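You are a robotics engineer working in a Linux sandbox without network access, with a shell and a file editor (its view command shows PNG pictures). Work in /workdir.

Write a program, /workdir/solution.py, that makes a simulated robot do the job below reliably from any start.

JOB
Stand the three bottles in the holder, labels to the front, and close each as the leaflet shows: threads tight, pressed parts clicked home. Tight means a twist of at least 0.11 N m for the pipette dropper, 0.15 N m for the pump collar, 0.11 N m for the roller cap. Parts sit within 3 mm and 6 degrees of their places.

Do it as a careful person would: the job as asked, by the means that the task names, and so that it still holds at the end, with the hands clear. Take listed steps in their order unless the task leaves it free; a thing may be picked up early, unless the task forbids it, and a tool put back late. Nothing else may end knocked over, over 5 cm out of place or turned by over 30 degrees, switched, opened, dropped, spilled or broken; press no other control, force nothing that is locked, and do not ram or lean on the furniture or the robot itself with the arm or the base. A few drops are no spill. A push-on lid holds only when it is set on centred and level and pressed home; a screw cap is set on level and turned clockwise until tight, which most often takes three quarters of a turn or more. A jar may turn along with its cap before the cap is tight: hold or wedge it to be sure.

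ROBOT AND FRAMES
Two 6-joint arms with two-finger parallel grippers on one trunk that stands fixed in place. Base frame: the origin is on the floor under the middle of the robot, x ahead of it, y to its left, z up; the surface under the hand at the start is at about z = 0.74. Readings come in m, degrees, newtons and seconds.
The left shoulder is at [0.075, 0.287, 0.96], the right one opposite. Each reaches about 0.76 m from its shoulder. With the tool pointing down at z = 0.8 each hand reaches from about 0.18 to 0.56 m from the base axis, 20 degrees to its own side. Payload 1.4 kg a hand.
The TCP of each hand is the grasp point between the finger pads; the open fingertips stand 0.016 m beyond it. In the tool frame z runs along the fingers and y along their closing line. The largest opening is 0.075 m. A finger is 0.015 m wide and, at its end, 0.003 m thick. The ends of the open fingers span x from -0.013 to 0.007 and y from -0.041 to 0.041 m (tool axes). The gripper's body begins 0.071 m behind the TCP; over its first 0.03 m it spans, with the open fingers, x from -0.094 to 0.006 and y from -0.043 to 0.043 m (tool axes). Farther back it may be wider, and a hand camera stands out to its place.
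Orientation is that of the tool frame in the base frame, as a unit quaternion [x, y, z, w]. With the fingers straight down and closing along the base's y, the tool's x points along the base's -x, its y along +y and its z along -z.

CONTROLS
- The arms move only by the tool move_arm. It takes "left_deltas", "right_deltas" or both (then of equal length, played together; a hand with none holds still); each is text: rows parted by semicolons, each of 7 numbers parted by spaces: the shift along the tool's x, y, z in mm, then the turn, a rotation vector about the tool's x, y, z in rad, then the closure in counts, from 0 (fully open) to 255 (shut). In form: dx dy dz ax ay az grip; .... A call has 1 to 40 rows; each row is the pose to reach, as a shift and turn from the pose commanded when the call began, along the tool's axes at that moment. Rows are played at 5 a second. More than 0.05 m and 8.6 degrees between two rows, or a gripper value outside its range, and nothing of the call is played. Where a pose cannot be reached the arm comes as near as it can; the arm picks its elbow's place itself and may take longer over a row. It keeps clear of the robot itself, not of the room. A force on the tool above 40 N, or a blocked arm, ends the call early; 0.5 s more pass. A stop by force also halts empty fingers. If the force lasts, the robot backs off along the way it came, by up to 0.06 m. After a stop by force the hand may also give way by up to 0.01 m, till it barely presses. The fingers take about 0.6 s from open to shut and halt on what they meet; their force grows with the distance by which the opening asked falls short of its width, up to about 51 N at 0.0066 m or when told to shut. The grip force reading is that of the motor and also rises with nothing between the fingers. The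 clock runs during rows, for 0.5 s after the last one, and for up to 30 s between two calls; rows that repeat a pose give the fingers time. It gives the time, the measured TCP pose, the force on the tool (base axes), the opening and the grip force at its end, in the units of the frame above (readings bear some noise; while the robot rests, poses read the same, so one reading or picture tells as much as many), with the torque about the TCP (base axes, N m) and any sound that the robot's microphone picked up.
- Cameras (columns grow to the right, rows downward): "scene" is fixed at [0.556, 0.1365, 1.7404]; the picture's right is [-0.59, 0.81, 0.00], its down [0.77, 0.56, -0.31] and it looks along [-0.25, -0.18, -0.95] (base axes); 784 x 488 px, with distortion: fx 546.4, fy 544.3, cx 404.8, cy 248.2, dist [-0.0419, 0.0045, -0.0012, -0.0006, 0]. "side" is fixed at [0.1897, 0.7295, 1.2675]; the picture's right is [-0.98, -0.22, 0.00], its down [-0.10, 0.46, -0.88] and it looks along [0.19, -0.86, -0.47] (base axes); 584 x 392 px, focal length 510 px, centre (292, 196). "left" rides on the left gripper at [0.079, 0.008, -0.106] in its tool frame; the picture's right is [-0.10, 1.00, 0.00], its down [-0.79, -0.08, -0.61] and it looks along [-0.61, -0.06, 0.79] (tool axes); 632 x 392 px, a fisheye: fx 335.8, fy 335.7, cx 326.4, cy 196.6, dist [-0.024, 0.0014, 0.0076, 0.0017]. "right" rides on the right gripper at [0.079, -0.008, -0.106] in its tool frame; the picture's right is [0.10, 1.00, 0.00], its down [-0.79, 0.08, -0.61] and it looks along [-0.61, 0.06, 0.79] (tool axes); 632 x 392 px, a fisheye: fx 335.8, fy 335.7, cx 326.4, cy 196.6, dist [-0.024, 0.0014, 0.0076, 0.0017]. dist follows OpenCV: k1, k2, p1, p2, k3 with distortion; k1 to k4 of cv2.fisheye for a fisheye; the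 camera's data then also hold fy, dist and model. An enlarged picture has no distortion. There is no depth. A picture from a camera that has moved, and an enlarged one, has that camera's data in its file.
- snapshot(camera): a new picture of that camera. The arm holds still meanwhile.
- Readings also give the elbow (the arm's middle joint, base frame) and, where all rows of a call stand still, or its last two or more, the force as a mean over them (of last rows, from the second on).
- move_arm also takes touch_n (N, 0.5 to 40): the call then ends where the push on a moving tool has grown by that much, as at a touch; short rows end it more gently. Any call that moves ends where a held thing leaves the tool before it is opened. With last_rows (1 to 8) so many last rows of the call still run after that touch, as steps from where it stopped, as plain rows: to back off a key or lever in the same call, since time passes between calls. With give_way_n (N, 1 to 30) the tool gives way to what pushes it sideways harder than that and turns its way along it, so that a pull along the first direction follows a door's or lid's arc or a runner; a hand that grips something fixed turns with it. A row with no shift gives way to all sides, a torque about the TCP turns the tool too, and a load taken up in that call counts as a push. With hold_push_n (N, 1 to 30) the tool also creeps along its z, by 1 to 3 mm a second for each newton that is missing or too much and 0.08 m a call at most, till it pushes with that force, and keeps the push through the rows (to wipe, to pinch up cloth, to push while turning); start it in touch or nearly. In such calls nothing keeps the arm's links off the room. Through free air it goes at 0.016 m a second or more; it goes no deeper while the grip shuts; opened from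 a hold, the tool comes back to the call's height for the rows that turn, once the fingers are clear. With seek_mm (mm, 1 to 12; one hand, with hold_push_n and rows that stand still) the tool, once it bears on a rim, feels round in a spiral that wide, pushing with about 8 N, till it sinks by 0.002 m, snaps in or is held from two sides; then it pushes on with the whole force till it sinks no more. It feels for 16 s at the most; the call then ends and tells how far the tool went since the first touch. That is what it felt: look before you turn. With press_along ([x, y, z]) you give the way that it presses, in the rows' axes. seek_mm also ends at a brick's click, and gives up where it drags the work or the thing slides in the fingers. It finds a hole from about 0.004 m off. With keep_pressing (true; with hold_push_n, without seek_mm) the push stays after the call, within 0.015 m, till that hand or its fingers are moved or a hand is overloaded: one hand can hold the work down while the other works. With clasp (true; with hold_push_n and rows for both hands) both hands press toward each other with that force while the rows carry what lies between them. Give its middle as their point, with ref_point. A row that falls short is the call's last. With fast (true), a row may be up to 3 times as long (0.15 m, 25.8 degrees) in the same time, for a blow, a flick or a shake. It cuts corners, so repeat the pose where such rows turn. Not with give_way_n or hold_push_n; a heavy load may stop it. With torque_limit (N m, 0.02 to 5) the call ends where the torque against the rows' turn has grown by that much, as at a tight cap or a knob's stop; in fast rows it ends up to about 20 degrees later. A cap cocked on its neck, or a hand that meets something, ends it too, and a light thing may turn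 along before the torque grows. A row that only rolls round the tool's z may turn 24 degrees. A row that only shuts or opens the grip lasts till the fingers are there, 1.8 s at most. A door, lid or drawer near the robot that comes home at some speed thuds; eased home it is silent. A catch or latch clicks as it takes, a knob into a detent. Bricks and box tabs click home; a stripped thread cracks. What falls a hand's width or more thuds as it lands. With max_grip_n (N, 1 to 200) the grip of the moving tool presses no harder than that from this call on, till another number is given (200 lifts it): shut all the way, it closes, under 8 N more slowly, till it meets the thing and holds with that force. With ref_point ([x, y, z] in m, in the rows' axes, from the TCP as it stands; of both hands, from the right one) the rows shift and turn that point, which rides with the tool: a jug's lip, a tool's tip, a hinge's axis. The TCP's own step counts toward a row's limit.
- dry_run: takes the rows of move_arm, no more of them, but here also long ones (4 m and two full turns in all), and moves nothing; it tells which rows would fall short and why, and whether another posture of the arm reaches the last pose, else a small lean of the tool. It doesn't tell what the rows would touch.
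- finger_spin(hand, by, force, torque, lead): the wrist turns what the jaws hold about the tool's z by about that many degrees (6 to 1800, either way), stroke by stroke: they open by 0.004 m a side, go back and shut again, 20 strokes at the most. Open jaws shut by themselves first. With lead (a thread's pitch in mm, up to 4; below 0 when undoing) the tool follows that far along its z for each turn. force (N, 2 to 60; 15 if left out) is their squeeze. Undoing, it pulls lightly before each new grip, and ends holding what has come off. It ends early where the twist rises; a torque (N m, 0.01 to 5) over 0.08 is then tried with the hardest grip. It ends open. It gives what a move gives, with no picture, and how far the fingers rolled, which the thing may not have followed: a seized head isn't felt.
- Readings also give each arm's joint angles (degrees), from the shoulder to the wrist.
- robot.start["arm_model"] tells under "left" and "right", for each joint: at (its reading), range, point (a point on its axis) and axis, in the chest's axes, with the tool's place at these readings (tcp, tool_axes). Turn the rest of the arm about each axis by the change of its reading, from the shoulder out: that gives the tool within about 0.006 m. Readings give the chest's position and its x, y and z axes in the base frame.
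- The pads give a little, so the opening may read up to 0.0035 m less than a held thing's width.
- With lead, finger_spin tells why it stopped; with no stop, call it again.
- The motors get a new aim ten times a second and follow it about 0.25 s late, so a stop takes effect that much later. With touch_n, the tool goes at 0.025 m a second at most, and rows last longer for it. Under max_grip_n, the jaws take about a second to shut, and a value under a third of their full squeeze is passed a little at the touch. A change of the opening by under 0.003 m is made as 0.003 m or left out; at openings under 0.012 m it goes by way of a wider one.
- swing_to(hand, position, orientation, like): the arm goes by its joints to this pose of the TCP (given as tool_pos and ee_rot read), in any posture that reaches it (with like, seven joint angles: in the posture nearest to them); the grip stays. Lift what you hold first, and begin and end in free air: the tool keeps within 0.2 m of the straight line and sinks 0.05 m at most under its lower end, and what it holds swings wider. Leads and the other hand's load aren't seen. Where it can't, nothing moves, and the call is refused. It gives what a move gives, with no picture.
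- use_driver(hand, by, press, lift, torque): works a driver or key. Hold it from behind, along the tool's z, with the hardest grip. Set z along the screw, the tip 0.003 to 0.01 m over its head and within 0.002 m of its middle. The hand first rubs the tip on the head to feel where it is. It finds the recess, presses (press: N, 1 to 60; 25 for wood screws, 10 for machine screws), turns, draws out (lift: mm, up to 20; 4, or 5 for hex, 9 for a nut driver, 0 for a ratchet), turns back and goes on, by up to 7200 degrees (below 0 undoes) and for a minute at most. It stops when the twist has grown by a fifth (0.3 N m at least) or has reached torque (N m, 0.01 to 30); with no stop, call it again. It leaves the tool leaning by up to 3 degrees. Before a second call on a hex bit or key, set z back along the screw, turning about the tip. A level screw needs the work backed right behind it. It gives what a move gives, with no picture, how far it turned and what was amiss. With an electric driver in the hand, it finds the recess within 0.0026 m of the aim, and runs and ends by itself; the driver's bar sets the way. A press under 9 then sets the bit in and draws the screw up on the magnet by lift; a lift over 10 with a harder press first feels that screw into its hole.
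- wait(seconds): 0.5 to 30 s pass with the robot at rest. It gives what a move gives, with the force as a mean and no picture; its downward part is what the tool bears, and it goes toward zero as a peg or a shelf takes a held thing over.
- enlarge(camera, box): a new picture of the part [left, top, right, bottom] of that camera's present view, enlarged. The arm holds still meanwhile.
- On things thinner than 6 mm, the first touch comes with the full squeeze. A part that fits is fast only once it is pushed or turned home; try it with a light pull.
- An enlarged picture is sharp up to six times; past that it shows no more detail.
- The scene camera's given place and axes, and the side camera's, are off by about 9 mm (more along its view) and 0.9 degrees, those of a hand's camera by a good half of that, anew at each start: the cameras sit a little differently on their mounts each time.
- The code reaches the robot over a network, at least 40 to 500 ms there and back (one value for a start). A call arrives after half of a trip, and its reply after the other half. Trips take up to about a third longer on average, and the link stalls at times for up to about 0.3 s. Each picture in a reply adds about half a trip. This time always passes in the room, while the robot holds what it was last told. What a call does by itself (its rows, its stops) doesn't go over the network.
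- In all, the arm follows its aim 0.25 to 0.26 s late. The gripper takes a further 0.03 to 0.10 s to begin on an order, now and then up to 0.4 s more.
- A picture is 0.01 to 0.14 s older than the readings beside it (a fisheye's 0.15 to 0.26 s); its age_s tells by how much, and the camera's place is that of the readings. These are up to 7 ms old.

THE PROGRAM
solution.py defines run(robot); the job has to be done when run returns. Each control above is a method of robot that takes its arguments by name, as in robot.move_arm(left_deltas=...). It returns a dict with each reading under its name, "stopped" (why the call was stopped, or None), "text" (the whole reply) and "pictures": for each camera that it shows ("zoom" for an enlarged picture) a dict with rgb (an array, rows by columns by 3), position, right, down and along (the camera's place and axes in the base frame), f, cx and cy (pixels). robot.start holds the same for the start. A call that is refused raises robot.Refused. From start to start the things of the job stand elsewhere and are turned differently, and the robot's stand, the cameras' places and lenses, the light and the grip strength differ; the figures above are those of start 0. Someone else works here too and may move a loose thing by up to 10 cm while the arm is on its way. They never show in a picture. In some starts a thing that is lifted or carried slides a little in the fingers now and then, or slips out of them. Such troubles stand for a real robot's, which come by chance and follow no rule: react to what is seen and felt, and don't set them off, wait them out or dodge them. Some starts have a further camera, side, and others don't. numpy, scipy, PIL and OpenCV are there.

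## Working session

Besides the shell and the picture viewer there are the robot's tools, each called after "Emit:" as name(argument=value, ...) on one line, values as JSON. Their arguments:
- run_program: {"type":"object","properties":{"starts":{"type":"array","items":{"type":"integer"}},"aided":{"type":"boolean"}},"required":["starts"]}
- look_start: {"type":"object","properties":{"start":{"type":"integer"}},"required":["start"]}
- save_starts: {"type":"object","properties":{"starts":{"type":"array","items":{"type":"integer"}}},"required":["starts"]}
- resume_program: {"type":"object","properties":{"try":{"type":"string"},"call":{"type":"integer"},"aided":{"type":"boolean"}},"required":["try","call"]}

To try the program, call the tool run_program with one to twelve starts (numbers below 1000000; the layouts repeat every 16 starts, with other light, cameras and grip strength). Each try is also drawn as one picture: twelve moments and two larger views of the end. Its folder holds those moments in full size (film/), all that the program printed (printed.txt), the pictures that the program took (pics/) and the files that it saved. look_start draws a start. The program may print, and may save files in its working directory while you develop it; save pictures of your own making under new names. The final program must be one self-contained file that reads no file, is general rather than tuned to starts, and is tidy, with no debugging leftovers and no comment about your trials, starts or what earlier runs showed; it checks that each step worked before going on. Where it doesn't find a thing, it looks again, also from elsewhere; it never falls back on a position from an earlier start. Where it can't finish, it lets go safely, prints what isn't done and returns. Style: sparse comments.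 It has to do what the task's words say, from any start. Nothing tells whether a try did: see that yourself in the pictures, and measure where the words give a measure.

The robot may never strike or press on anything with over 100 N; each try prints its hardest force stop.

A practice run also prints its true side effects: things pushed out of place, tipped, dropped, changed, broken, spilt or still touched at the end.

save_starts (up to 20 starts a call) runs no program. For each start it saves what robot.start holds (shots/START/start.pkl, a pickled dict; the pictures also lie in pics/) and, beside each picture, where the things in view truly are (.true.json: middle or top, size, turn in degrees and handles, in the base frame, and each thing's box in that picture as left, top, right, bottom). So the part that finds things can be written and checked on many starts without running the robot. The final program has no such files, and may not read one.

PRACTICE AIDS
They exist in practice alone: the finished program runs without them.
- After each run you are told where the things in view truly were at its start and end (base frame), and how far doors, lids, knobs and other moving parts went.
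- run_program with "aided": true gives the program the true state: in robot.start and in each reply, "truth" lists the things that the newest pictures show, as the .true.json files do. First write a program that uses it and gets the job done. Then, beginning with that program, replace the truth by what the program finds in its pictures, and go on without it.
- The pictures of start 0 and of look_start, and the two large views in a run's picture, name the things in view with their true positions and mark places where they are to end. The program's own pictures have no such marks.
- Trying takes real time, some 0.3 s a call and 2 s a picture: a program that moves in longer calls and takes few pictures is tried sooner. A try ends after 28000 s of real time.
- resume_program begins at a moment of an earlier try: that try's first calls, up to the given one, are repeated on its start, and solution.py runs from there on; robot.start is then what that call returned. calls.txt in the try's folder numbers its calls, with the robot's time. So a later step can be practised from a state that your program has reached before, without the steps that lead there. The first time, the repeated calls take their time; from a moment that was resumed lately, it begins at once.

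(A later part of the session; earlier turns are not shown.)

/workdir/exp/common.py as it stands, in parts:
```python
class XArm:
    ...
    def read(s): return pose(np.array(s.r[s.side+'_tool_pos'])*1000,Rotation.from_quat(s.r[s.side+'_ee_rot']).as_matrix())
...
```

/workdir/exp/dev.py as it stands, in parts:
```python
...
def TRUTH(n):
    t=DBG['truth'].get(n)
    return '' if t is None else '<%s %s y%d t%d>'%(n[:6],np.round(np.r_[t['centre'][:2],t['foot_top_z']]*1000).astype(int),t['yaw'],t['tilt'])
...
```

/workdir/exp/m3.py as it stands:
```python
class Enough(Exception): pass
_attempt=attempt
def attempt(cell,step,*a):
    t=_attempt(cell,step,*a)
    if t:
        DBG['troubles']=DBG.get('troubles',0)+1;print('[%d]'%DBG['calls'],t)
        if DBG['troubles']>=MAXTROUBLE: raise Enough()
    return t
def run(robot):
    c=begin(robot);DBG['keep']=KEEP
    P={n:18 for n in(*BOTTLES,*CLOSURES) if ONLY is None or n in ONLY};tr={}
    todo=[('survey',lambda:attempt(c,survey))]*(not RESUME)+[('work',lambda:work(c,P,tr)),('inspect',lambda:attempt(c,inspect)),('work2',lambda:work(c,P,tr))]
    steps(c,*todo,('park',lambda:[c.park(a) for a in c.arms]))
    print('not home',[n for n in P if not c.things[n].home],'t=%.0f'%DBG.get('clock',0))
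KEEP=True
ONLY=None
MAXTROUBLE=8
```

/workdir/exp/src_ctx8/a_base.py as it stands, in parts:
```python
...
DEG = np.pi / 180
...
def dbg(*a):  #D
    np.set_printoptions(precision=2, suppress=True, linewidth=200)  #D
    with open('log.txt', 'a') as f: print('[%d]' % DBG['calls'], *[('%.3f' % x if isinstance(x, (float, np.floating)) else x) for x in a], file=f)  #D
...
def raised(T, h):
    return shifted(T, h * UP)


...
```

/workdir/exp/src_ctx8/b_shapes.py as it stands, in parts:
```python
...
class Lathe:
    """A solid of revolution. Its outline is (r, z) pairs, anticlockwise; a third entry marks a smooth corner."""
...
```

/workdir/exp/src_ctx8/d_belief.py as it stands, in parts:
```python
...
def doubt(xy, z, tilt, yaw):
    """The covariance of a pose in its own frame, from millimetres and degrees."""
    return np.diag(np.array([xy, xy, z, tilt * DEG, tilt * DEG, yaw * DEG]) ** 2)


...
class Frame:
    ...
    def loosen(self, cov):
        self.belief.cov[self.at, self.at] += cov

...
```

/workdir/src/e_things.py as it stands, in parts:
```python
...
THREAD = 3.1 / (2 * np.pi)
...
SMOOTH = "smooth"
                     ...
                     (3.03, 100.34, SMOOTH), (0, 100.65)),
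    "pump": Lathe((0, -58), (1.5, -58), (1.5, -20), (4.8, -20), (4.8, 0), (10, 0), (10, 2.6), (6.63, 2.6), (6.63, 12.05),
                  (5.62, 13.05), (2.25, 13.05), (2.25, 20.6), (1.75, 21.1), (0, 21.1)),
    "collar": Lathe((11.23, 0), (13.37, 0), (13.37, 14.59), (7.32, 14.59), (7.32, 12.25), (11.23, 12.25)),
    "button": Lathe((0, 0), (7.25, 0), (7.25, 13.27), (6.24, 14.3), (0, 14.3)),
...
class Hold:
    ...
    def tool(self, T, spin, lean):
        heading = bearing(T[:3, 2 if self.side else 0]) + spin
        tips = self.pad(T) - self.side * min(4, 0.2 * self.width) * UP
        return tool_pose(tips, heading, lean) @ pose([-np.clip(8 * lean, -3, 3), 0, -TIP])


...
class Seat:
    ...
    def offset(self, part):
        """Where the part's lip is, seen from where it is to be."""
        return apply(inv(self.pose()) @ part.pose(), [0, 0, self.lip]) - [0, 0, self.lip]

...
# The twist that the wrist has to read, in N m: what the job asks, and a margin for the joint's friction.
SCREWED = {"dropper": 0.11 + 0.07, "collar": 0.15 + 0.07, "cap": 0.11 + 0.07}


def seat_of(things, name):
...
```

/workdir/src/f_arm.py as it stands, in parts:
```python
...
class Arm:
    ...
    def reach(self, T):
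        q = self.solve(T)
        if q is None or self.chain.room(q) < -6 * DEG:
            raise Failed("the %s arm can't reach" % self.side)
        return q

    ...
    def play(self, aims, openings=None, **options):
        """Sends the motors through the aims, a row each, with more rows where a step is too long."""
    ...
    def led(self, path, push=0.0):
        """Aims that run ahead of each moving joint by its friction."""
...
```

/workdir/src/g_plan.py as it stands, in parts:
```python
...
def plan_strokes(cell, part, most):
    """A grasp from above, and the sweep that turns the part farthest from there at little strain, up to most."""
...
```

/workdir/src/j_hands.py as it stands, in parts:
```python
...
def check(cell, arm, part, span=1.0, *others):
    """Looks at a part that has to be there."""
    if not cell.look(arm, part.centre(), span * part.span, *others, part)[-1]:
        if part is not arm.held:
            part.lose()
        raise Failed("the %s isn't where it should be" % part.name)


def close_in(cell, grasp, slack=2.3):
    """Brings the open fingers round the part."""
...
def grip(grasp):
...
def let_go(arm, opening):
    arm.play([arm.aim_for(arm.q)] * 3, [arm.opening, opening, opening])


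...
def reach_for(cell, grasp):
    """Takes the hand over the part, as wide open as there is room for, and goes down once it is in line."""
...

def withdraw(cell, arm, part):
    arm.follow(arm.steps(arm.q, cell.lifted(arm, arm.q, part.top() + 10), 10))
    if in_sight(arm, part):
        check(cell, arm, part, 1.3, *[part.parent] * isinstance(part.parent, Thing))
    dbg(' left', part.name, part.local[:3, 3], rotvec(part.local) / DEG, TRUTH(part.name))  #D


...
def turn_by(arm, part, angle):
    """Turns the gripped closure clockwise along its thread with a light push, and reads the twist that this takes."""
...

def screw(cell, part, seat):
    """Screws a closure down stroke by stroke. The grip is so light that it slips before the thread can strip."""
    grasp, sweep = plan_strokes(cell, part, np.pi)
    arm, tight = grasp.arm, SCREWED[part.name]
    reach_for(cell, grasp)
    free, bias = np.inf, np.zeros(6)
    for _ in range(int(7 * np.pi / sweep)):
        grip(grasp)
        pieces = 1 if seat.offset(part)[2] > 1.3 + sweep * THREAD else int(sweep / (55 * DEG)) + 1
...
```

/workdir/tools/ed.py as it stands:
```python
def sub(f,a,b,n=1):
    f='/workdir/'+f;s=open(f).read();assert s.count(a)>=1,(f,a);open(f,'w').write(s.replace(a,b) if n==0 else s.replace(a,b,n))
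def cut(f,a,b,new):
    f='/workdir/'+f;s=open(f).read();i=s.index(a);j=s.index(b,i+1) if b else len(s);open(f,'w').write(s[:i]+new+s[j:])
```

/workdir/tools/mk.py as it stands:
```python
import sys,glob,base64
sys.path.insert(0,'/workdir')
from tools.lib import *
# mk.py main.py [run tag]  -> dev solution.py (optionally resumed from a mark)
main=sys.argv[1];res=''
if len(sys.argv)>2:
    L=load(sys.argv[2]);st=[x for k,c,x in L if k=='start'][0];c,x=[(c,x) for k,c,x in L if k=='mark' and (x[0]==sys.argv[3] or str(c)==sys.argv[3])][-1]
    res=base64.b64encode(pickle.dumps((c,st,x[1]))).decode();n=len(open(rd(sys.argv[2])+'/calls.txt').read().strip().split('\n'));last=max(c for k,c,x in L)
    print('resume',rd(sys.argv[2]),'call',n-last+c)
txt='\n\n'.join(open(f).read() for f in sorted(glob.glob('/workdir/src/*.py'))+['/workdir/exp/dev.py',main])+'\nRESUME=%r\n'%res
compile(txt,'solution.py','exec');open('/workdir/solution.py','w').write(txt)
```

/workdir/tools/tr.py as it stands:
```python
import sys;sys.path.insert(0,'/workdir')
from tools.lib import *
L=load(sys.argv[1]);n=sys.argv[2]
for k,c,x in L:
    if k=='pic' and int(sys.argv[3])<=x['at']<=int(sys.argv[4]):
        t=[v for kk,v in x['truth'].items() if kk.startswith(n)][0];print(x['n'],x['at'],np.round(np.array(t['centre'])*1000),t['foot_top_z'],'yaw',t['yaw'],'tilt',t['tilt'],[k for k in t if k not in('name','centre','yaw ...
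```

```bash
cd /workdir && grep -n "  turn \|gripped" runs/031_start53/log.txt | sed -n '1,200p' | grep -B3 -A14 "collar" | cut -c1-200 | head -5; awk '/===== collar/{f=1} /===== button/{f=0} f' runs/031_start53/log.txt | grep "  turn \|gripped\|height" | cut -c1-220; cat tools/tq.py; grep -n "def plan_strokes" -A32 src/g_plan.py
```

```text
510:[256]  turn 0.000 cost 0.157 rise 0.000
517:[259]  turn 0.000 cost 0.188 rise 0.000
562:[280]  gripped 25.800 from 50.600 rows 6 force 24.200
563:[281]   turn -179 dz -2.4 [7.  3.4 1.7] [0.05 0.01 0.08] 25.800 <collar [ 439 -150  824  839] y115 t1>
574:[287]  gripped 25.800 from 38.600 rows 4 force 24.300
[254]  gripped 25.500 from 44.900 rows 5 force 24.100
[256]  turn 0.000 cost 0.157 rise 0.000
[259]  turn 0.000 cost 0.188 rise 0.000
[280]  gripped 25.800 from 50.600 rows 6 force 24.200
[281]   turn -179 dz -2.4 [7.  3.4 1.7] [0.05 0.01 0.08] 25.800 <collar [ 439 -150  824  839] y115 t1>
[284]  height [-2.79  0.19  5.16] <collar [ 440 -150  824  838] y114 t0>
[287]  gripped 25.800 from 38.600 rows 4 force 24.300
[288]   turn -179 dz -1.5 [7.1 3.5 1.9] [ 0.08 -0.07  0.08] 25.800 <collar [ 440 -150  822  837] y-64 t1>
[291]  height [-2.64  0.19  3.17] <collar [ 439 -150  822  837] y-65 t0>
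[292]  gripped 25.800 from 38.600 rows 4 force 24.400
[293]   turn -179 dz -1.6 [7.6 3.6 1.2] [ 0.13 -0.06  0.07] 25.500 <collar [ 440 -150  821  836] y119 t1>
[296]  height [0.2  0.44 1.85] <collar [ 439 -150  821  836] y118 t0>
[297]  gripped 25.500 from 39.600 rows 4 force 25.200
[298]   turn -44 dz -1.1 [-8.1 -2.7  3.4] [0.06 0.16 0.06] 25.300 <collar [ 438 -150  821  836] y76 t1>
[299]   turn -44 dz -0.5 [-6.1 -2.1  4.4] [0.07 0.19 0.06] 25.500 <collar [ 439 -150  820  835] y32 t1>
[300]   turn -44 dz 0.5 [6.7 3.  1.1] [ 0.15 -0.07  0.08] 25.300 <collar [ 439 -149  820  835] y-12 t1>
[301]   turn -44 dz -0.3 [6.6 3.2 1.3] [ 0.14 -0.07  0.11] 25.300 <collar [ 440 -150  820  835] y-56 t1>
[304]  height [0.19 0.5  0.23] <collar [ 439 -150  820  834] y-57 t0>
[305]  gripped 25.300 from 39.300 rows 4 force 25.900
[306]   turn -43 dz -1.4 [-8.4 -2.7  3.4] [0.04 0.1  0.22] 25.500 <collar [ 439 -150  819  834] y-76 t0>
[307]   turn -3 dz 0.6 [-9.5 -3.9  0.1] [ 0.08 -0.05  0.15] 25.300 <collar [ 439 -150  819  834] y-76 t0>
[310]  height [0.2  0.49 0.16] <collar [ 439 -150  819  834] y-76 t0>
[311]  gripped 25.500 from 39.100 rows 4 force 23.400
[312]   turn -43 dz -2.3 [-8.4 -2.4  2.5] [0.   0.11 0.18] 25.800 <collar [ 439 -150  819  834] y-77 t0>
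[313]   turn -3 dz 0.4 [-3.3 -2.9  1.6] [0.02 0.15 0.16] 25.300 <collar [ 439 -150  819  834] y-76 t0>
[314]   turn -3 dz 0.0 [-3.9 -0.5  2.2] [0.03 0.07 0.21] 25.100 <collar [ 439 -150  819  834] y-76 t0>
[315]   turn -2 dz -0.0 [-0.7  1.   1.7] [0.02 0.16 0.42] 25.100 <collar [ 439 -150  819  834] y-77 t0>
import sys,re,glob
for d in sum([sorted(glob.glob('/workdir/runs/%03d_*'%int(a))) for a in sys.argv[1:]],[]):
    seq={}
    for l in open(d+'/log.txt'):
        m=re.search(r'\]   turn (-?\d+) dz \S+ \[.*?\] \[\s*\S+\s+\S+\s+(\S+?)\s*\] \S+ <(\w+) .* y(-?\d+)',l)
        if m: seq.setdefault(m[3],[]).append((int(m[1]),float(m[2]),int(m[4])))
    o=[]
    for n,s in seq.items():
        k=next((i for i,x in enumerate(s) if x[1]>0.17),len(s)-1);fr=[x[1] for x in s[:k]] or [0]
        o.append('%s %d-%d: '%(n[:3],100*min(fr),100*max(fr))+' '.join('%d/%d:%d'%(-x[0],(s[i+k-1][2]-x[2])%360,100*x[1]) for i,x in enumerate(s[k:])))
    print(d[-11:],' | '.join(o))
183:def plan_strokes(cell, part, most):
184-    """A grasp from above, and the sweep that turns the part farthest from there at little strain, up to most."""
185-    room, hold, best = cell.room(part), HOLDS[part.name][0], (np.inf,)
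186-    for arm in cell.arms:
187-        for lean in LEANS[LEANS >= 0]:
188-            costs = np.full(len(SPINS), np.inf)
189-            costs[hold.spins] = spin_costs(arm, room, part.pose(), hold, lean, 30, SPINS[hold.spins])
190-            for n in range(4, 1 + round(most / SPINS[1])) if most else [0]:
191-                cost = np.max([np.roll(costs, k) for k in range(n + 1)], 0) + lean_cost(lean) + 40 / (n + 1)
192-                if cost.min() < best[0]:
193-                    best = cost.min(), Grasp(arm, part, hold, SPINS[cost.argmin()], lean), n * SPINS[1]
194-    if len(best) == 1:
195-        raise Failed("no arm can fasten the %s" % part.name)
196-    dbg('STROKES', part.name, best[0], best[1].arm.side, np.array([best[1].lean, best[1].spin, best[2]]) / DEG)  #D
197-    return best[1:]
```

```bash
cd /workdir && grep -il "crack\|strip" runs/0[23]*/log.txt runs/0[23]*/printed.txt 2>/dev/null | head; python3 - <<'E'
import sys; sys.path.insert(0,'tools')
from ed import *
cut('src/e_things.py','    "pump": Lathe(','    "collar": Lathe(','''    "pump": Lathe((0, -59.3), (0.9, -59.1, SMOOTH), (1.75, -58, SMOOTH), (1.75, -26, SMOOTH), (5.3, -15, SMOOTH), (5.3, 0),
                  (10, 0), (10, 2.6), (6.5, 2.6), (6.5, 12.05), (5.55, 13.05), (2.2, 13.05), (2.2, 20.6), (1.75, 21.1), (0, 21.1)),
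''')
cut('src/j_hands.py','def screw(cell','    withdraw(cell, arm, part)\n@@' if 0 else 'XXXX','') if 0 else None
s=open('src/j_hands.py').read()
i=s.index('def screw(cell')
s=s[:i]+'''def stroke(arm, part, sweep, far, twists):
    """Turns the closure until it is well past tight or the sweep is used up, in small steps once the twist rises."""
    done, tight = 0.0, SCREWED[part.name]
    while done < sweep - DEG and not part.fastened:
        rising = len(twists) > 1 and twists[-1] - min(twists) > 0.09
        angle = 8 * DEG if rising else min(sweep - done, sweep if far else sweep / (int(sweep / (55 * DEG)) + 1))
        twists.append(turn_by(arm, part, angle))
        done += angle
        excess = np.array(twists[-8:]) - min(twists) - tight
        part.fastened = excess[-1] > 0.1 or (excess > 0).sum() >= 4
    return done


def screw(cell, part, seat):
    """Screws a closure down stroke by stroke. The grip is so light that it slips before the thread can strip."""
    grasp, sweep = plan_strokes(cell, part, np.pi)
    arm, twists, bias = grasp.arm, [WRIST_FRICTION], np.zeros(6)
    reach_for(cell, grasp)
    for _ in range(int(7 * np.pi / sweep)):
        grip(grasp)
        done = stroke(arm, part, sweep, seat.offset(part)[2] > 1.3 + sweep * THREAD, twists)
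        let_go(arm, grasp.hold.opening)
        part.local = raised(part.local, -min(done * THREAD, max(0, seat.offset(part)[2])))
        part.loosen(doubt(0.3, 0.7, 0.7, 0))
        if part.fastened:
            break
        path = [arm.reach(grasp.tool(-a)) for a in np.linspace(done, 0, int(done / (20 * DEG)) + 2)[1:]]
        arm.play([aim + bias for aim in arm.led(path + path[-1:] * 2)], fast=True)
        bias -= 0.7 * (arm.q - path[-1])
        check(cell, arm, part, 1.3, part.parent)
        dbg(' height', seat.offset(part), TRUTH(part.name))  #D
        close_in(cell, grasp, 4.0)
    withdraw(cell, arm, part)
'''
open('src/j_hands.py','w').write(s)
sub('src/e_things.py','''SCREWED = {"dropper": 0.11 + 0.07, "collar": 0.15 + 0.07, "cap": 0.11 + 0.07}
''','''SCREWED = {"dropper": 0.11 + 0.07, "collar": 0.15 + 0.07, "cap": 0.11 + 0.07}
WRIST_FRICTION = 0.12
''')
E
grep -n "pump" src/e_things.py | cut -c1-150; cat src/f_arm.py | sed -n 60,174p
```

```text
43:    "pump": Lathe((0, -59.3), (0.9, -59.1, SMOOTH), (1.75, -58, SMOOTH), (1.75, -26, SMOOTH), (5.3, -15, SMOOTH), (5.3, 0),
82:    "pump": [Hold(6.5, 13, 25), Hold(9, 13, 25, 1.2, True)],
163:    "pump": ("green bottle", 74.0, 0.0, 58, 54, 58, -58, 1.2),
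        return None if q is None else q - self.joints.offsets()

    def reach(self, T):
        q = self.solve(T)
        if q is None or self.chain.room(q) < -6 * DEG:
            raise Failed("the %s arm can't reach" % self.side)
        return q

    def tool_at(self, q):
        return self.joints.origin() @ self.chain.fk(q + self.joints.offsets()) @ self.tool.local

    def take_aim(self):
        """Rows count from the pose last commanded, which is unknown at the start and after a stop of either arm."""
        T = self.chain.fk(self.q)
        self.aim = self.q
        with suppress(Failed):
            self.cell.call("swing_to", hand=self.side, position=list(T[:3, 3] / 1000),
                           orientation=list(Rotation.from_matrix(T[:3, :3]).as_quat()))

    def play(self, aims, openings=None, **options):
        """Sends the motors through the aims, a row each, with more rows where a step is too long."""
        if self.aim is None:
            self.take_aim()
        rows, last = [], self.aim
        for q, opening in zip(aims, openings or [self.opening] * len(aims)):
            step = twist(inv(self.chain.fk(last)) @ self.chain.fk(q))
            n = int(max(norm(step[:3]) / 47, norm(step[3:]) / (8.2 * DEG)) / (3 if options.get("fast") else 1)) + 1
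            rows += [(last + (q - last) * (i + 1) / n, opening) for i in range(n)]
            last = q
        for first in range(0, len(rows), 40):
            back, text = inv(self.chain.fk(self.aim)), []
            for q, self.opening in rows[first:first + 40]:
                closure = round(255 * (1 - self.opening / WIDEST))
                text.append("%.3f %.3f %.3f %.6f %.6f %.6f %d" % (*twist(back @ self.chain.fk(q)), closure))
            self.aim = q
            reply = self.cell.call("move_arm", **{self.side + "_deltas": "; ".join(text)}, **options)
            dump('move', (self.side, np.array([r[0] for r in rows[first:first + 40]]), self.q, self.force, self.torque, self.width, options, reply['stopped']))  #D
            if reply["stopped"] or "out of reach" in reply["text"]:
                for arm in self.cell.arms:
                    arm.aim = None
                raise Failed("the %s arm was stopped: %s" % (self.side, reply["stopped"] or "out of reach"))

    def aim_for(self, q, push=0.0):
        """The aim that holds the joints at q, with what the hand carries, and makes the tool push down so."""
        weight = BOTTLE_WEIGHT if self.held and self.held.name in BOTTLES else 0.0
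        return q - SAG + self.chain.jacobian(q)[2] * (weight - push) / STIFFNESS

    def led(self, path, push=0.0):
        """Aims that run ahead of each moving joint by its friction."""
        at, aim, aims = self.q, self.q, []
        for q in path:
            moves = np.abs(q - at) > 0.15 * DEG
            aim = np.where(moves, q + LEAD * np.sign(q - at), aim)
            at = np.where(moves, q, at)
            aims.append(self.aim_for(aim, push))
        return aims

    def follow(self, path):
        aims, self.drift = self.led(path), np.zeros(6)
        if aims:
            self.play(aims + aims[-1:])

    def settle(self, q, joints):
        """Rocks some joints about q less and less, so that they stop amid their dead bands; the others stay."""
        rocked = np.isin(np.arange(6), joints)
        rocking = rocked * FRICTION * [0, 1, -1, -1, 1, 0]
        sizes = np.linspace(3.2, 1.05, 14) if joints == WRIST else np.linspace(3.8, 1.3, 20)
        middle = self.aim_for(np.where(rocked, q, self.q)) - self.drift
        self.play([middle + size * (-1) ** i * rocking for i, size in enumerate([*sizes, 0, 0])], fast=True)
        self.joints.forget(1.0, np.array([0, 1, 1, 0, 0, 1]), 0.4)
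        if joints == WRIST:
            self.drift += 0.5 * np.clip(self.q - q, -0.7 * DEG, 0.7 * DEG) * rocked
        dbg('  settle', joints, (self.q - q) / DEG)  #D

    def nudged(self, point, target, free):
        """Joint angles that bring a point of the tool to the target, or to its height, by some joints only."""
        q = self.q.copy()
        for _ in range(4):
            at = apply(self.tool_at(q), point)
            J = np.array([apply(self.tool_at(q + 1e-4 * np.eye(6)[j]), point) - at for j in free]).T / 1e-4
            q[free] += np.linalg.lstsq(J[-len(free):], (target - at)[-len(free):], rcond=0.02)[0]
        return q

    def steps(self, a, b, step):
        """Joint angles evenly between two postures."""
        x = twist(inv(self.chain.fk(a)) @ self.chain.fk(b))
        n = int(max(norm(x[:3]) / step, norm(x[3:]) / (7.5 * DEG)) + 0.9)
        return [a + (b - a) * (i + 1) / n for i in range(n)]

    def line(self, T, step=12.0):
        """Joint angles along the straight way to T."""
        A = self.tool.pose()
        x = twist(inv(A) @ T)
        n = int(max(norm(x[:3]) / step, norm(x[3:]) / (6 * DEG))) + 1
        return [self.reach(between(A, T, (i + 1) / n)) for i in range(n)]

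    def picture(self, point, span):
        """An enlarged picture that is about span wide at the point."""
        x, y, z = apply(inv(self.camera.pose()), point)
        size = np.array(self.lens["rgb"].shape[1::-1])
        angle = np.arctan2(np.hypot(x, y), z)
        bent = angle * (1 + np.polyval([*self.lens["dist"][::-1], 0], angle ** 2))
        middle = self.lens["f"] * bent * unit([x, y]) + [self.lens["cx"], self.lens["cy"]]
        share = np.clip(2 * self.lens["f"] * np.arctan(span / 2 / norm([x, y, z])) / size[0], 1 / 6, 0.75)
        half = size * share / 2
        middle = np.clip(middle, [half[0], 8], size - [half[0], 8])
        half[1] = min(half[1], middle[1], size[1] - middle[1])
        box = [int(v) for v in (*(middle - half), *(middle + half))]
        for _ in range(2):
            picture = self.cell.call("enlarge", camera=self.side, box=box)["pictures"]["zoom"]
            if norm((camera_pose(picture) - self.chain.fk(self.q) @ self.mount)[:3, 3]) < 2.2:
                break
            dbg('  STILL MOVING', (camera_pose(picture) - self.chain.fk(self.q) @ self.mount)[:3, 3])  #D
            self.cell.call("wait", seconds=0.5)
        return as_view(picture)
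```

```bash
cd /workdir && python3 tools/mk.py exp/m3.py && cp -r src exp/src_ctx9
```

```text
(no output)
```

Emit:
run_program(starts=[48,51,52,54,55,61], aided=true)

```text
start 48: the program ran to its end; ended at 805 s after 434 calls; force stops 0; side effects: none; picture: runs/032_start48/film.png
truly, at the start (base frame, m): capping holder middle [0.39, -0.1, 0.758], turned -134.0 degrees; dropper show bottle middle [0.471, 0.17, 0.781], turned -86.0 degrees; spray show bottle middle [0.395, 0.249, 0.781], turned -86.0 degrees; roller show bottle middle [0.47, 0.254, 0.781], turned -86.0 degrees; spray pump middle [0.442, -0.356, 0.789], turned -90.0 degrees; neck wiper middle [0.375, -0.271, 0.75], turned -91.0 degrees; pipette dropper middle [0.362, -0.264, 0.756], turned -162.0 degrees; pump collar middle [0.375, -0.37, 0.751], turned -90.0 degrees; spray button middle [0.302, -0.32, 0.751], turned -90.0 degrees; spray cover middle [0.328, 0.244, 0.767], turned -86.0 degrees; roller ball middle [0.375, -0.32, 0.755], turned -90.0 degrees; roller cap middle [0.356, 0.162, 0.759], turned -86.0 degrees; closure tray middle [0.37, -0.32, 0.774], turned -90.0 degrees; face cloth middle [0.546, 0.416, 0.758], its own corners [[0.644, 0.504, 0.756], [0.455, 0.505, 0.747], [0.446, 0.353, 0.747], [0.644, 0.326, 0.751]], 39% lying open; face cloth tray middle [0.545, 0.415, 0.76], turned -90.0 degrees; show bottle tray middle [0.403, 0.207, 0.745], turned -86.0 degrees
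truly, at the end (base frame, m): capping holder middle [0.39, -0.1, 0.758], turned -134.0 degrees; dropper show bottle middle [0.437, -0.056, 0.791], turned -136.0 degrees; spray show bottle middle [0.393, -0.103, 0.791], turned -134.0 degrees; roller show bottle middle [0.349, -0.149, 0.791], turned -136.0 degrees; spray pump middle [0.393, -0.103, 0.809], turned -35.0 degrees; neck wiper middle [0.437, -0.056, 0.827], turned -48.0 degrees; pipette dropper middle [0.437, -0.056, 0.815], turned 120.0 degrees; pump collar middle [0.393, -0.103, 0.827], turned -41.0 degrees; spray button middle [0.393, -0.103, 0.85], turned -4.0 degrees; spray cover middle [0.393, -0.103, 0.84], turned -103.0 degrees; roller ball middle [0.349, -0.149, 0.831], turned -57.0 degrees; roller cap middle [0.349, -0.149, 0.832], turned -122.0 degrees
not home [] t=805

start 51: the program ran to its end; ended at 1096 s after 533 calls; force stops 0; side effects: none; picture: runs/032_start51/film.png
truly, at the start (base frame, m): capping holder middle [0.493, -0.075, 0.758], turned -154.0 degrees; dropper show bottle middle [0.609, 0.079, 0.781], turned -88.0 degrees; spray show bottle middle [0.536, 0.16, 0.781], turned -88.0 degrees; roller show bottle middle [0.611, 0.163, 0.781], turned -88.0 degrees; spray pump middle [0.605, -0.407, 0.789], turned -88.0 degrees; neck wiper middle [0.535, -0.323, 0.75], turned -88.0 degrees; pipette dropper middle [0.605, -0.28, 0.754], turned 151.0 degrees; pump collar middle [0.538, -0.423, 0.751], turned -88.0 degrees; spray button middle [0.464, -0.375, 0.751], turned -88.0 degrees; spray cover middle [0.469, 0.158, 0.767], turned -88.0 degrees; roller ball middle [0.537, -0.373, 0.755], turned -88.0 degrees; roller cap middle [0.494, 0.075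, 0.759], turned -88.0 degrees; closure tray middle [0.532, -0.373, 0.774], turned -88.0 degrees
truly, at the end (base frame, m): capping holder middle [0.493, -0.075, 0.758], turned -154.0 degrees; dropper show bottle middle [0.553, -0.05, 0.791], turned -156.0 degrees; spray show bottle middle [0.495, -0.078, 0.791], turned -154.0 degrees; roller show bottle middle [0.438, -0.107, 0.791], turned -156.0 degrees; spray pump middle [0.494, -0.078, 0.809], turned -79.0 degrees; neck wiper middle [0.553, -0.05, 0.827], turned -63.0 degrees; pipette dropper middle [0.553, -0.05, 0.815], turned 135.0 degrees; pump collar middle [0.495, -0.078, 0.827], turned -61.0 degrees; spray button middle [0.494, -0.078, 0.85], turned -52.0 degrees; spray cover middle [0.495, -0.078, 0.84], turned -116.0 degrees; roller ball middle [0.438, -0.107, 0.831], turned 25.0 degrees; roller cap middle [0.438, -0.107, 0.832], turned -106.0 degrees
[418] the fingers don't get round the ball
[440] the fingers don't get round the ball
not home [] t=1096

start 52: the program ran to its end; ended at 198 s after 91 calls; force stops 0; side effects: none; picture: runs/032_start52/film.png
truly, at the start (base frame, m): capping holder middle [0.544, -0.163, 0.758], turned -22.0 degrees; dropper show bottle middle [0.587, 0.021, 0.781], turned -126.0 degrees; spray show bottle middle [0.579, 0.13, 0.781], turned -126.0 degrees; roller show bottle middle [0.64, 0.086, 0.781], turned -126.0 degrees; spray pump middle [0.602, -0.401, 0.789], turned -85.0 degrees; neck wiper middle [0.528, -0.322, 0.75], turned -85.0 degrees; pipette dropper middle [0.487, -0.451, 0.757], turned 82.0 degrees; pump collar middle [0.537, -0.421, 0.751], turned -85.0 degrees; spray button middle [0.46, -0.378, 0.751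], turned -85.0 degrees; spray cover middle [0.525, 0.169, 0.767], turned -126.0 degrees; roller ball middle [0.532, -0.371, 0.755], turned -85.0 degrees; roller cap middle [0.494, 0.088, 0.759], turned -126.0 degrees; closure tray middle [0.527, -0.372, 0.774], turned -85.0 degrees; show bottle tray middle [0.559, 0.093, 0.745], turned -126.0 degrees
truly, at the end (base frame, m): capping holder middle [0.544, -0.163, 0.758], turned -22.0 degrees; dropper show bottle middle [0.519, -0.261, 0.757], turned 4.0 degrees; spray show bottle middle [0.579, 0.13, 0.781], turned -126.0 degrees; roller show bottle middle [0.64, 0.086, 0.781], turned -126.0 degrees; spray pump middle [0.602, -0.401, 0.789], turned -85.0 degrees; neck wiper middle [0.529, -0.312, 0.752], turned -65.0 degrees; pipette dropper middle [0.461, -0.447, 0.757], turned 171.0 degrees; pump collar middle [0.537, -0.421, 0.751], turned -85.0 degrees; spray button middle [0.46, -0.378, 0.751], turned -85.0 degrees; spray cover middle [0.525, 0.169, 0.767], turned -126.0 degrees; roller ball middle [0.532, -0.371, 0.755], turned -85.0 degrees; roller cap middle [0.494, 0.088, 0.759], turned -126.0 degrees; closure tray middle [0.527, -0.372, 0.774], turned -85.0 degrees
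[63] the right arm was stopped: stopped in row 6 (right hand): the held thing left the tool; the commanded pose is now the measured one
[73] no arm can take the brown bottle to its place
[76] no arm can take the brown bottle to its place
[79] no arm can take the brown bottle to its place
[82] no arm can take the brown bottle to its place
[85] no arm can take the brown bottle to its place
[88] no arm can take the brown bottle to its place
[91] no arm can take the brown bottle to its place
FAILED work Enough()
not home ['brown bottle', 'green bottle', 'blue bottle', 'wiper', 'dropper', 'pump', 'collar', 'button', 'cover', 'ball', 'cap'] t=198

start 54: the program ran to its end; ended at 914 s after 481 calls; force stops 0; side effects: none; picture: runs/032_start54/film.png
truly, at the start (base frame, m): capping holder middle [0.426, -0.129, 0.758], turned -63.0 degrees; dropper show bottle middle [0.52, 0.117, 0.781], turned -79.0 degrees; spray show bottle middle [0.435, 0.186, 0.781], turned -79.0 degrees; roller show bottle middle [0.509, 0.201, 0.781], turned -79.0 degrees; spray pump middle [0.492, -0.406, 0.789], turned -90.0 degrees; neck wiper middle [0.425, -0.32, 0.751], turned -91.0 degrees; pipette dropper middle [0.379, -0.333, 0.756], turned -56.0 degrees; pump collar middle [0.425, -0.42, 0.751], turned -90.0 degrees; spray button middle [0.352, -0.37, 0.751], turned -90.0 degrees; spray cover middle [0.369, 0.173, 0.767], turned -79.0 degrees; roller ball middle [0.425, -0.37, 0.755], turned -90.0 degrees; roller cap middle [0.407, 0.095, 0.759], turned -79.0 degrees; closure tray middle [0.42, -0.37, 0.774], turned -90.0 degrees; show bottle tray middle [0.448, 0.146, 0.745], turned -79.0 degrees; face cloth middle [0.596, 0.366, 0.758], its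 own corners [[0.694, 0.454, 0.756], [0.505, 0.455, 0.747], [0.496, 0.303, 0.747], [0.694, 0.276, 0.751]], 39% lying open; face cloth tray middle [0.595, 0.365, 0.76], turned -90.0 degrees
truly, at the end (base frame, m): capping holder middle [0.426, -0.129, 0.758], turned -63.0 degrees; dropper show bottle middle [0.401, -0.07, 0.791], turned -65.0 degrees; spray show bottle middle [0.429, -0.127, 0.791], turned -63.0 degrees; roller show bottle middle [0.459, -0.184, 0.791], turned -65.0 degrees; spray pump middle [0.429, -0.127, 0.809], turned -52.0 degrees; neck wiper middle [0.401, -0.07, 0.827], turned -75.0 degrees; pipette dropper middle [0.401, -0.07, 0.815], turned -89.0 degrees; pump collar middle [0.429, -0.127, 0.827], turned -60.0 degrees; spray button middle [0.429, -0.127, 0.85], turned -43.0 degrees; spray cover middle [0.429, -0.127, 0.84], turned -112.0 degrees; roller ball middle [0.459, -0.184, 0.831], turned -74.0 degrees; roller cap middle [0.459, -0.184, 0.832], turned -113.0 degrees
not home [] t=914

start 55: the program ran to its end; ended at 850 s after 429 calls; force stops 0; side effects: none; picture: runs/032_start55/film.png
truly, at the start (base frame, m): capping holder middle [0.461, -0.114, 0.758], turned -36.0 degrees; dropper show bottle middle [0.533, 0.044, 0.781], turned -92.0 degrees; spray show bottle middle [0.466, 0.13, 0.781], turned -92.0 degrees; roller show bottle middle [0.541, 0.127, 0.781], turned -92.0 degrees; spray pump middle [0.485, -0.381, 0.789], turned -91.0 degrees; neck wiper middle [0.42, -0.293, 0.75], turned -91.0 degrees; pipette dropper middle [0.345, -0.366, 0.756], turned 34.0 degrees; pump collar middle [0.418, -0.393, 0.751], turned -91.0 degrees; spray button middle [0.35, -0.34, 0.752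], turned -91.0 degrees; spray cover middle [0.399, 0.132, 0.767], turned -92.0 degrees; roller ball middle [0.419, -0.343, 0.755], turned -91.0 degrees; roller cap middle [0.418, 0.047, 0.759], turned -92.0 degrees; closure tray middle [0.414, -0.343, 0.774], turned -91.0 degrees; show bottle tray middle [0.47, 0.088, 0.745], turned -92.0 degrees; face cloth middle [0.596, 0.366, 0.758], its own corners [[0.694, 0.454, 0.756], [0.505, 0.455, 0.747], [0.496, 0.303, 0.747], [0.694, 0.276, 0.751]], 39% lying open; face cloth tray middle [0.595, 0.365, 0.76], turned -90.0 degrees
truly, at the end (base frame, m): capping holder middle [0.461, -0.114, 0.758], turned -36.0 degrees; dropper show bottle middle [0.411, -0.074, 0.791], turned -38.0 degrees; spray show bottle middle [0.463, -0.111, 0.791], turned -35.0 degrees; roller show bottle middle [0.515, -0.148, 0.791], turned -36.0 degrees; spray pump middle [0.463, -0.111, 0.81], turned -65.0 degrees; neck wiper middle [0.411, -0.074, 0.827], turned -81.0 degrees; pipette dropper middle [0.411, -0.074, 0.815], turned -126.0 degrees; pump collar middle [0.463, -0.109, 0.834], turned -35.0 degrees; spray button middle [0.351, -0.339, 0.751], turned -88.0 degrees; spray cover middle [0.399, 0.132, 0.767], turned -92.0 degrees; roller ball middle [0.419, -0.343, 0.755], turned -91.0 degrees; roller cap middle [0.418, 0.047, 0.759], turned -92.0 degrees; closure tray middle [0.414, -0.343, 0.774], turned -91.0 degrees; show bottle leaflet middle [0.808, -0.21, 0.873], turned -98.0 degrees; show bottle tray middle [0.47, 0.088, 0.745], turned -92.0 degrees
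[155] the green bottle doesn't go in
[386] the collar isn't where it should be
[414] no arm can take the collar to its place
[417] no arm can take the collar to its place
[420] no arm can take the collar to its place
[423] no arm can take the collar to its place
[426] no arm can take the collar to its place
[429] no arm can take the collar to its place
FAILED work Enough()
not home ['collar', 'button', 'cover', 'ball', 'cap'] t=850

start 61: the program ran to its end; ended at 1069 s after 476 calls; force stops 0; side effects: none; picture: runs/032_start61/film.png
truly, at the start (base frame, m): capping holder middle [0.417, -0.061, 0.758], turned -34.0 degrees; dropper show bottle middle [0.506, 0.154, 0.781], turned -90.0 degrees; spray show bottle middle [0.437, 0.238, 0.781], turned -90.0 degrees; roller show bottle middle [0.512, 0.238, 0.781], turned -90.0 degrees; spray pump middle [0.494, -0.302, 0.789], turned -86.0 degrees; neck wiper middle [0.421, -0.221, 0.75], turned -86.0 degrees; pipette dropper middle [0.345, -0.335, 0.756], turned -32.0 degrees; pump collar middle [0.428, -0.321, 0.751], turned -86.0 degrees; spray button middle [0.352, -0.276, 0.751], turned -86.0 degrees; spray cover middle [0.37, 0.239, 0.767], turned -90.0 degrees; roller ball middle [0.424, -0.271, 0.755], turned -86.0 degrees; roller cap middle [0.391, 0.154, 0.759], turned -90.0 degrees; show bottle tray middle [0.441, 0.196, 0.745], turned -90.0 degrees; closure tray middle [0.419, -0.272, 0.774], turned -86.0 degrees; face cloth middle [0.596, 0.466, 0.758], its own corners [[0.694, 0.554, 0.756], [0.505, 0.555, 0.747], [0.496, 0.403, 0.747], [0.694, 0.376, 0.751]], 39% lying open; face cloth tray middle [0.595, 0.465, 0.76], turned -90.0 degrees
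truly, at the end (base frame, m): capping holder middle [0.417, -0.061, 0.758], turned -34.0 degrees; dropper show bottle middle [0.366, -0.022, 0.791], turned -36.0 degrees; spray show bottle middle [0.419, -0.058, 0.791], turned -34.0 degrees; roller show bottle middle [0.473, -0.094, 0.791], turned -36.0 degrees; spray pump middle [0.419, -0.057, 0.809], turned -56.0 degrees; neck wiper middle [0.366, -0.022, 0.827], turned -55.0 degrees; pipette dropper middle [0.366, -0.022, 0.815], turned 39.0 degrees; pump collar middle [0.419, -0.058, 0.827], turned -31.0 degrees; spray button middle [0.419, -0.057, 0.85], turned -52.0 degrees; spray cover middle [0.419, -0.058, 0.84], turned -125.0 degrees; roller ball middle [0.473, -0.094, 0.831], turned -43.0 degrees; roller cap middle [0.473, -0.094, 0.832], turned -138.0 degrees
not home [] t=1068
```

```bash
cd /workdir; cat tools/l.sh; tools/l.sh 32.52 48 74 "settle|fit (rack|white|grey)" 190 | head -70; python3 tools/tq.py 032
```

```text
#!/bin/bash
# l.sh RUN.START from to [grep -v pattern] [width]
d=$(printf "runs/%03d_start%s" ${1%.*} ${1#*.})
awk -v a=$2 -v b=$3 '{ if (match($0,/^\[[0-9]+\]/)) n=substr($0,2,RLENGTH-2)+0; if(n>=a&&n<=b) print }' /workdir/$d/log.txt | grep -vE "${4:-ZZZ}" | sed -E 's/  +/ /g; s/\[ /[/g; s/ \]/]/g; s/ bottle//g; s/surprise/s/; s/ size -?[0-9.]+%//' | cut -c1-${5:-190}
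[49] pic 25 f 570
[49] fit brown sup 0.81 weak 0.62 n 282 s 2.1 [0.65 -3.52 -0.64 -0.1 0.46 0.15]
[49] hover [4.75 -2.13 1.2] opening 59 play 12.500
[49] close in [10.56 -3.38 41.72] 42.836 seen
[52] pic 26 f 756
[52] fit brown sup 0.77 weak 0.46 n 439 s 1.8 [-0.6 -0.08 1.14 -0.02 0.39 0.02]
[52] close in [-1.01 1.23 -3.76] -3.859 seen
[53] close in [-0.48 0.97 -2.91] -2.953 
[54] pic 27 f 752
[54] fit brown sup 0.76 weak 0.41 n 435 s 0.9 [0.12 0.3 0.13 -0. 0.08 -0.06]
[54] close in [-0.79 0.79 -3.02] -3.096 seen
[55] gripped 33.900 from 58.800 rows 6 force 32.000
[57] pic 28 f 754
[57] fit brown sup 0.75 weak 0.43 n 437 s 0.6 [-0.72 0.09 0.05 -0.13 0.93 -0.43]
[57] ===== held brown t=135 real 163
[57] turn 0.000 cost 0.138 rise 0.000
[58] TEXT ['stopped in row 6 (right hand): the held thing left the tool; the commanded pose is now the measured one']
[58] TROUBLE the right arm was stopped: stopped in row 6 (right hand): the held thing left the tool; the commanded pose is now the measured one
[63] ===== brown t=145 real 173
[63] LOOK right [465.38 -330.43 740.] 0 ['brown']
[65] pic 29 f 546
[65] fit holder sup 0.84 weak 0.72 n 323 s 1.6 [-0.53 4.27 1.3 0.28 0.12 0.02]
[65] NOT SEEN white tray
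[65] NOT SEEN wiper SLIP sup 0.39 weak 0.20 n 60 s 1.3 [1.39 9.55 -1.2 -1.77 -2.42 0.34]
[66] pic 30 f 1901
[66] NOT SEEN wiper SLIP sup 0.24 weak 0.08 n 199 s 1.6 [2.21 10.4 -1.14 2.43 -5.92 0.33]
[66] fit dropper SLIP sup 0.65 weak 0.34 n 118 s 2.1 [3.38 23.44 -0.95 0.13 0.17 2.34]
[66] fit collar SLIP sup 0.64 weak 0.52 n 79 s 1.8 [20.9 -2.03 6.54 -1.67 -1.78 0.16]
[66] fit button sup 0.74 weak 0.59 n 47 s 0.8 [2.88 -0.44 -0.37 -0.02 -0.34 -0.18]
[66] fit ball sup 0.57 weak 0.44 n 61 s 1.1 [0.7 0.05 -2.21 -0.12 0.07 0.34]
[66] guesses True [('brown', 0.43, [495.0, -273.0]), ('brown', 0.43, [454.0, -286.0]), ('brown', 0.42, [496.0, -272.0]), ('brown', 0.42, [512.0, -278.0])]
[67] pic 31 f 1522
[67] rivals [('brown', 0.42), ('brown', 0.43)]
[68] pic 32 f 1392
[68] rivals [('brown', 0.42)]
[69] pic 33 f 1578
[69] rivals [('brown', 0.33)]
[69] guesses False [('brown', 0.84, [516.0, -270.0]), ('brown', 0.52, [506.0, -270.0])]
[70] pic 34 f 1664
[70] rivals [('brown', 0.84), ('brown', 0.54)]
[70] fit brown sup 0.84 weak 0.68 n 398 s 1.4 [3.47 1.26 -0.46 3.04 0.19 -0.8]
[70] label brown {3: -0.005}
[70] FOUND brown [515.89 -271.07 754.91] [1. 0.05 -0.] <brown [519 -261 740 774] y4 t90>
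[70] PLAN direct brown inf here 12.945 there 4.727
[70] PLAN brown inf left h 52 lean -24.000 spin 0.000 via None
[70] TROUBLE no arm can take the brown to its place
[73] ===== brown t=167 real 200
[73] PLAN direct brown inf here 12.945 there 4.727
[73] PLAN brown inf left h 52 lean -24.000 spin 0.000 via None
[73] TROUBLE no arm can take the brown to its place
032_start48 dro 8-10: 178/177:22 8/2:24 7/7:26 6/2:39 | col 5-10: 42/10:41 | cap 5-10: 43/43:25 6/6:24 6/4:39
032_start51 dro 13-16: 48/40:35 6/0:41 | col 9-14: 51/43:38 6/1:30 7/0:19 6/0:36 5/1:54 | cap 7-11: 43/44:25 7/7:28 7/6:27 7/0:24 6/0:40
032_start52 
032_start54 dro 6-11: 43/43:20 7/1:20 7/2:28 7/6:27 6/1:39 | col 8-12: 42/17:45 | cap 8-13: 43/44:23 6/5:27 7/6:27 7/0:22 6/0:42
032_start55 dro 3-12: 43/43:26 7/2:25 6/6:28 6/1:28
032_start61 dro 6-16: 7/4:24 6/5:31 6/6:34 | col 6-12: 43/24:22 7/0:8 42/1:38 6/0:28 7/0:21 7/0:32 6/0:44 | cap 7-10: 44/44:19 7/6:26 7/6:27 6/2:36
```

```bash
cd /workdir && python3 tools/tr.py 32.52 brown 26 36; python3 tools/tr.py 32.52 dropper 1 36 | awk 'NR%3==0'; grep -n "^\[5[6-9]\]\|^\[6[0-3]\]" runs/032_start52/log.txt | cut -c1-200; sed -n 56,64p runs/032_start52/calls.txt | cut -c1-250
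```

```text
16 26 [587.  21. 781.] [0.744, 0.818] yaw -126.0 tilt 0 ['size']
17 27 [587.  21. 781.] [0.744, 0.818] yaw -126.0 tilt 0 
18 28 [587.  21. 781.] [0.744, 0.818] yaw -126.0 tilt 0 
19 31 [587.  21. 781.] [0.744, 0.818] yaw -126.0 tilt 0 
20 34 [587.  21. 781.] [0.744, 0.818] yaw -126.0 tilt 0 
3 8 [ 487. -451.  757.] [0.744, 0.769] yaw 82.0 tilt 90 
6 13 [ 487. -451.  757.] [0.744, 0.769] yaw 82.0 tilt 90 
9 16 [ 487. -451.  757.] [0.744, 0.769] yaw 82.0 tilt 90 
12 21 [ 487. -451.  757.] [0.744, 0.769] yaw 82.0 tilt 90 
15 25 [ 487. -451.  757.] [0.744, 0.769] yaw 82.0 tilt 90 
18 28 [ 487. -451.  757.] [0.744, 0.769] yaw 82.0 tilt 90 
132:[57]  pic 28 f 754
133:[57]   fit brown bottle  sup 0.75 weak 0.43 n 437 surprise 0.6 [-0.72  0.09  0.05 -0.13  0.93 -0.43] size -0.3%
134:[57] ===== held brown bottle t=135 real 163
135:[57]  turn 0.000 cost 0.138 rise 0.000
136:[58]   TEXT ['stopped in row 6 (right hand): the held thing left the tool; the commanded pose is now the measured one']
137:[58] TROUBLE the right arm was stopped: stopped in row 6 (right hand): the held thing left the tool; the commanded pose is now the measured one
138:[63] ===== brown bottle t=145 real 173
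139:[63] LOOK right [ 465.38 -330.43  740.  ] 0 ['brown bottle']
56 134.6 s move_arm
57 135.0 s enlarge
58 138.4 s move_arm
59 139.8 s wait
60 140.9 s swing_to
61 142.4 s move_arm
62 143.6 s swing_to
63 145.3 s move_arm
64 148.1 s move_arm
```

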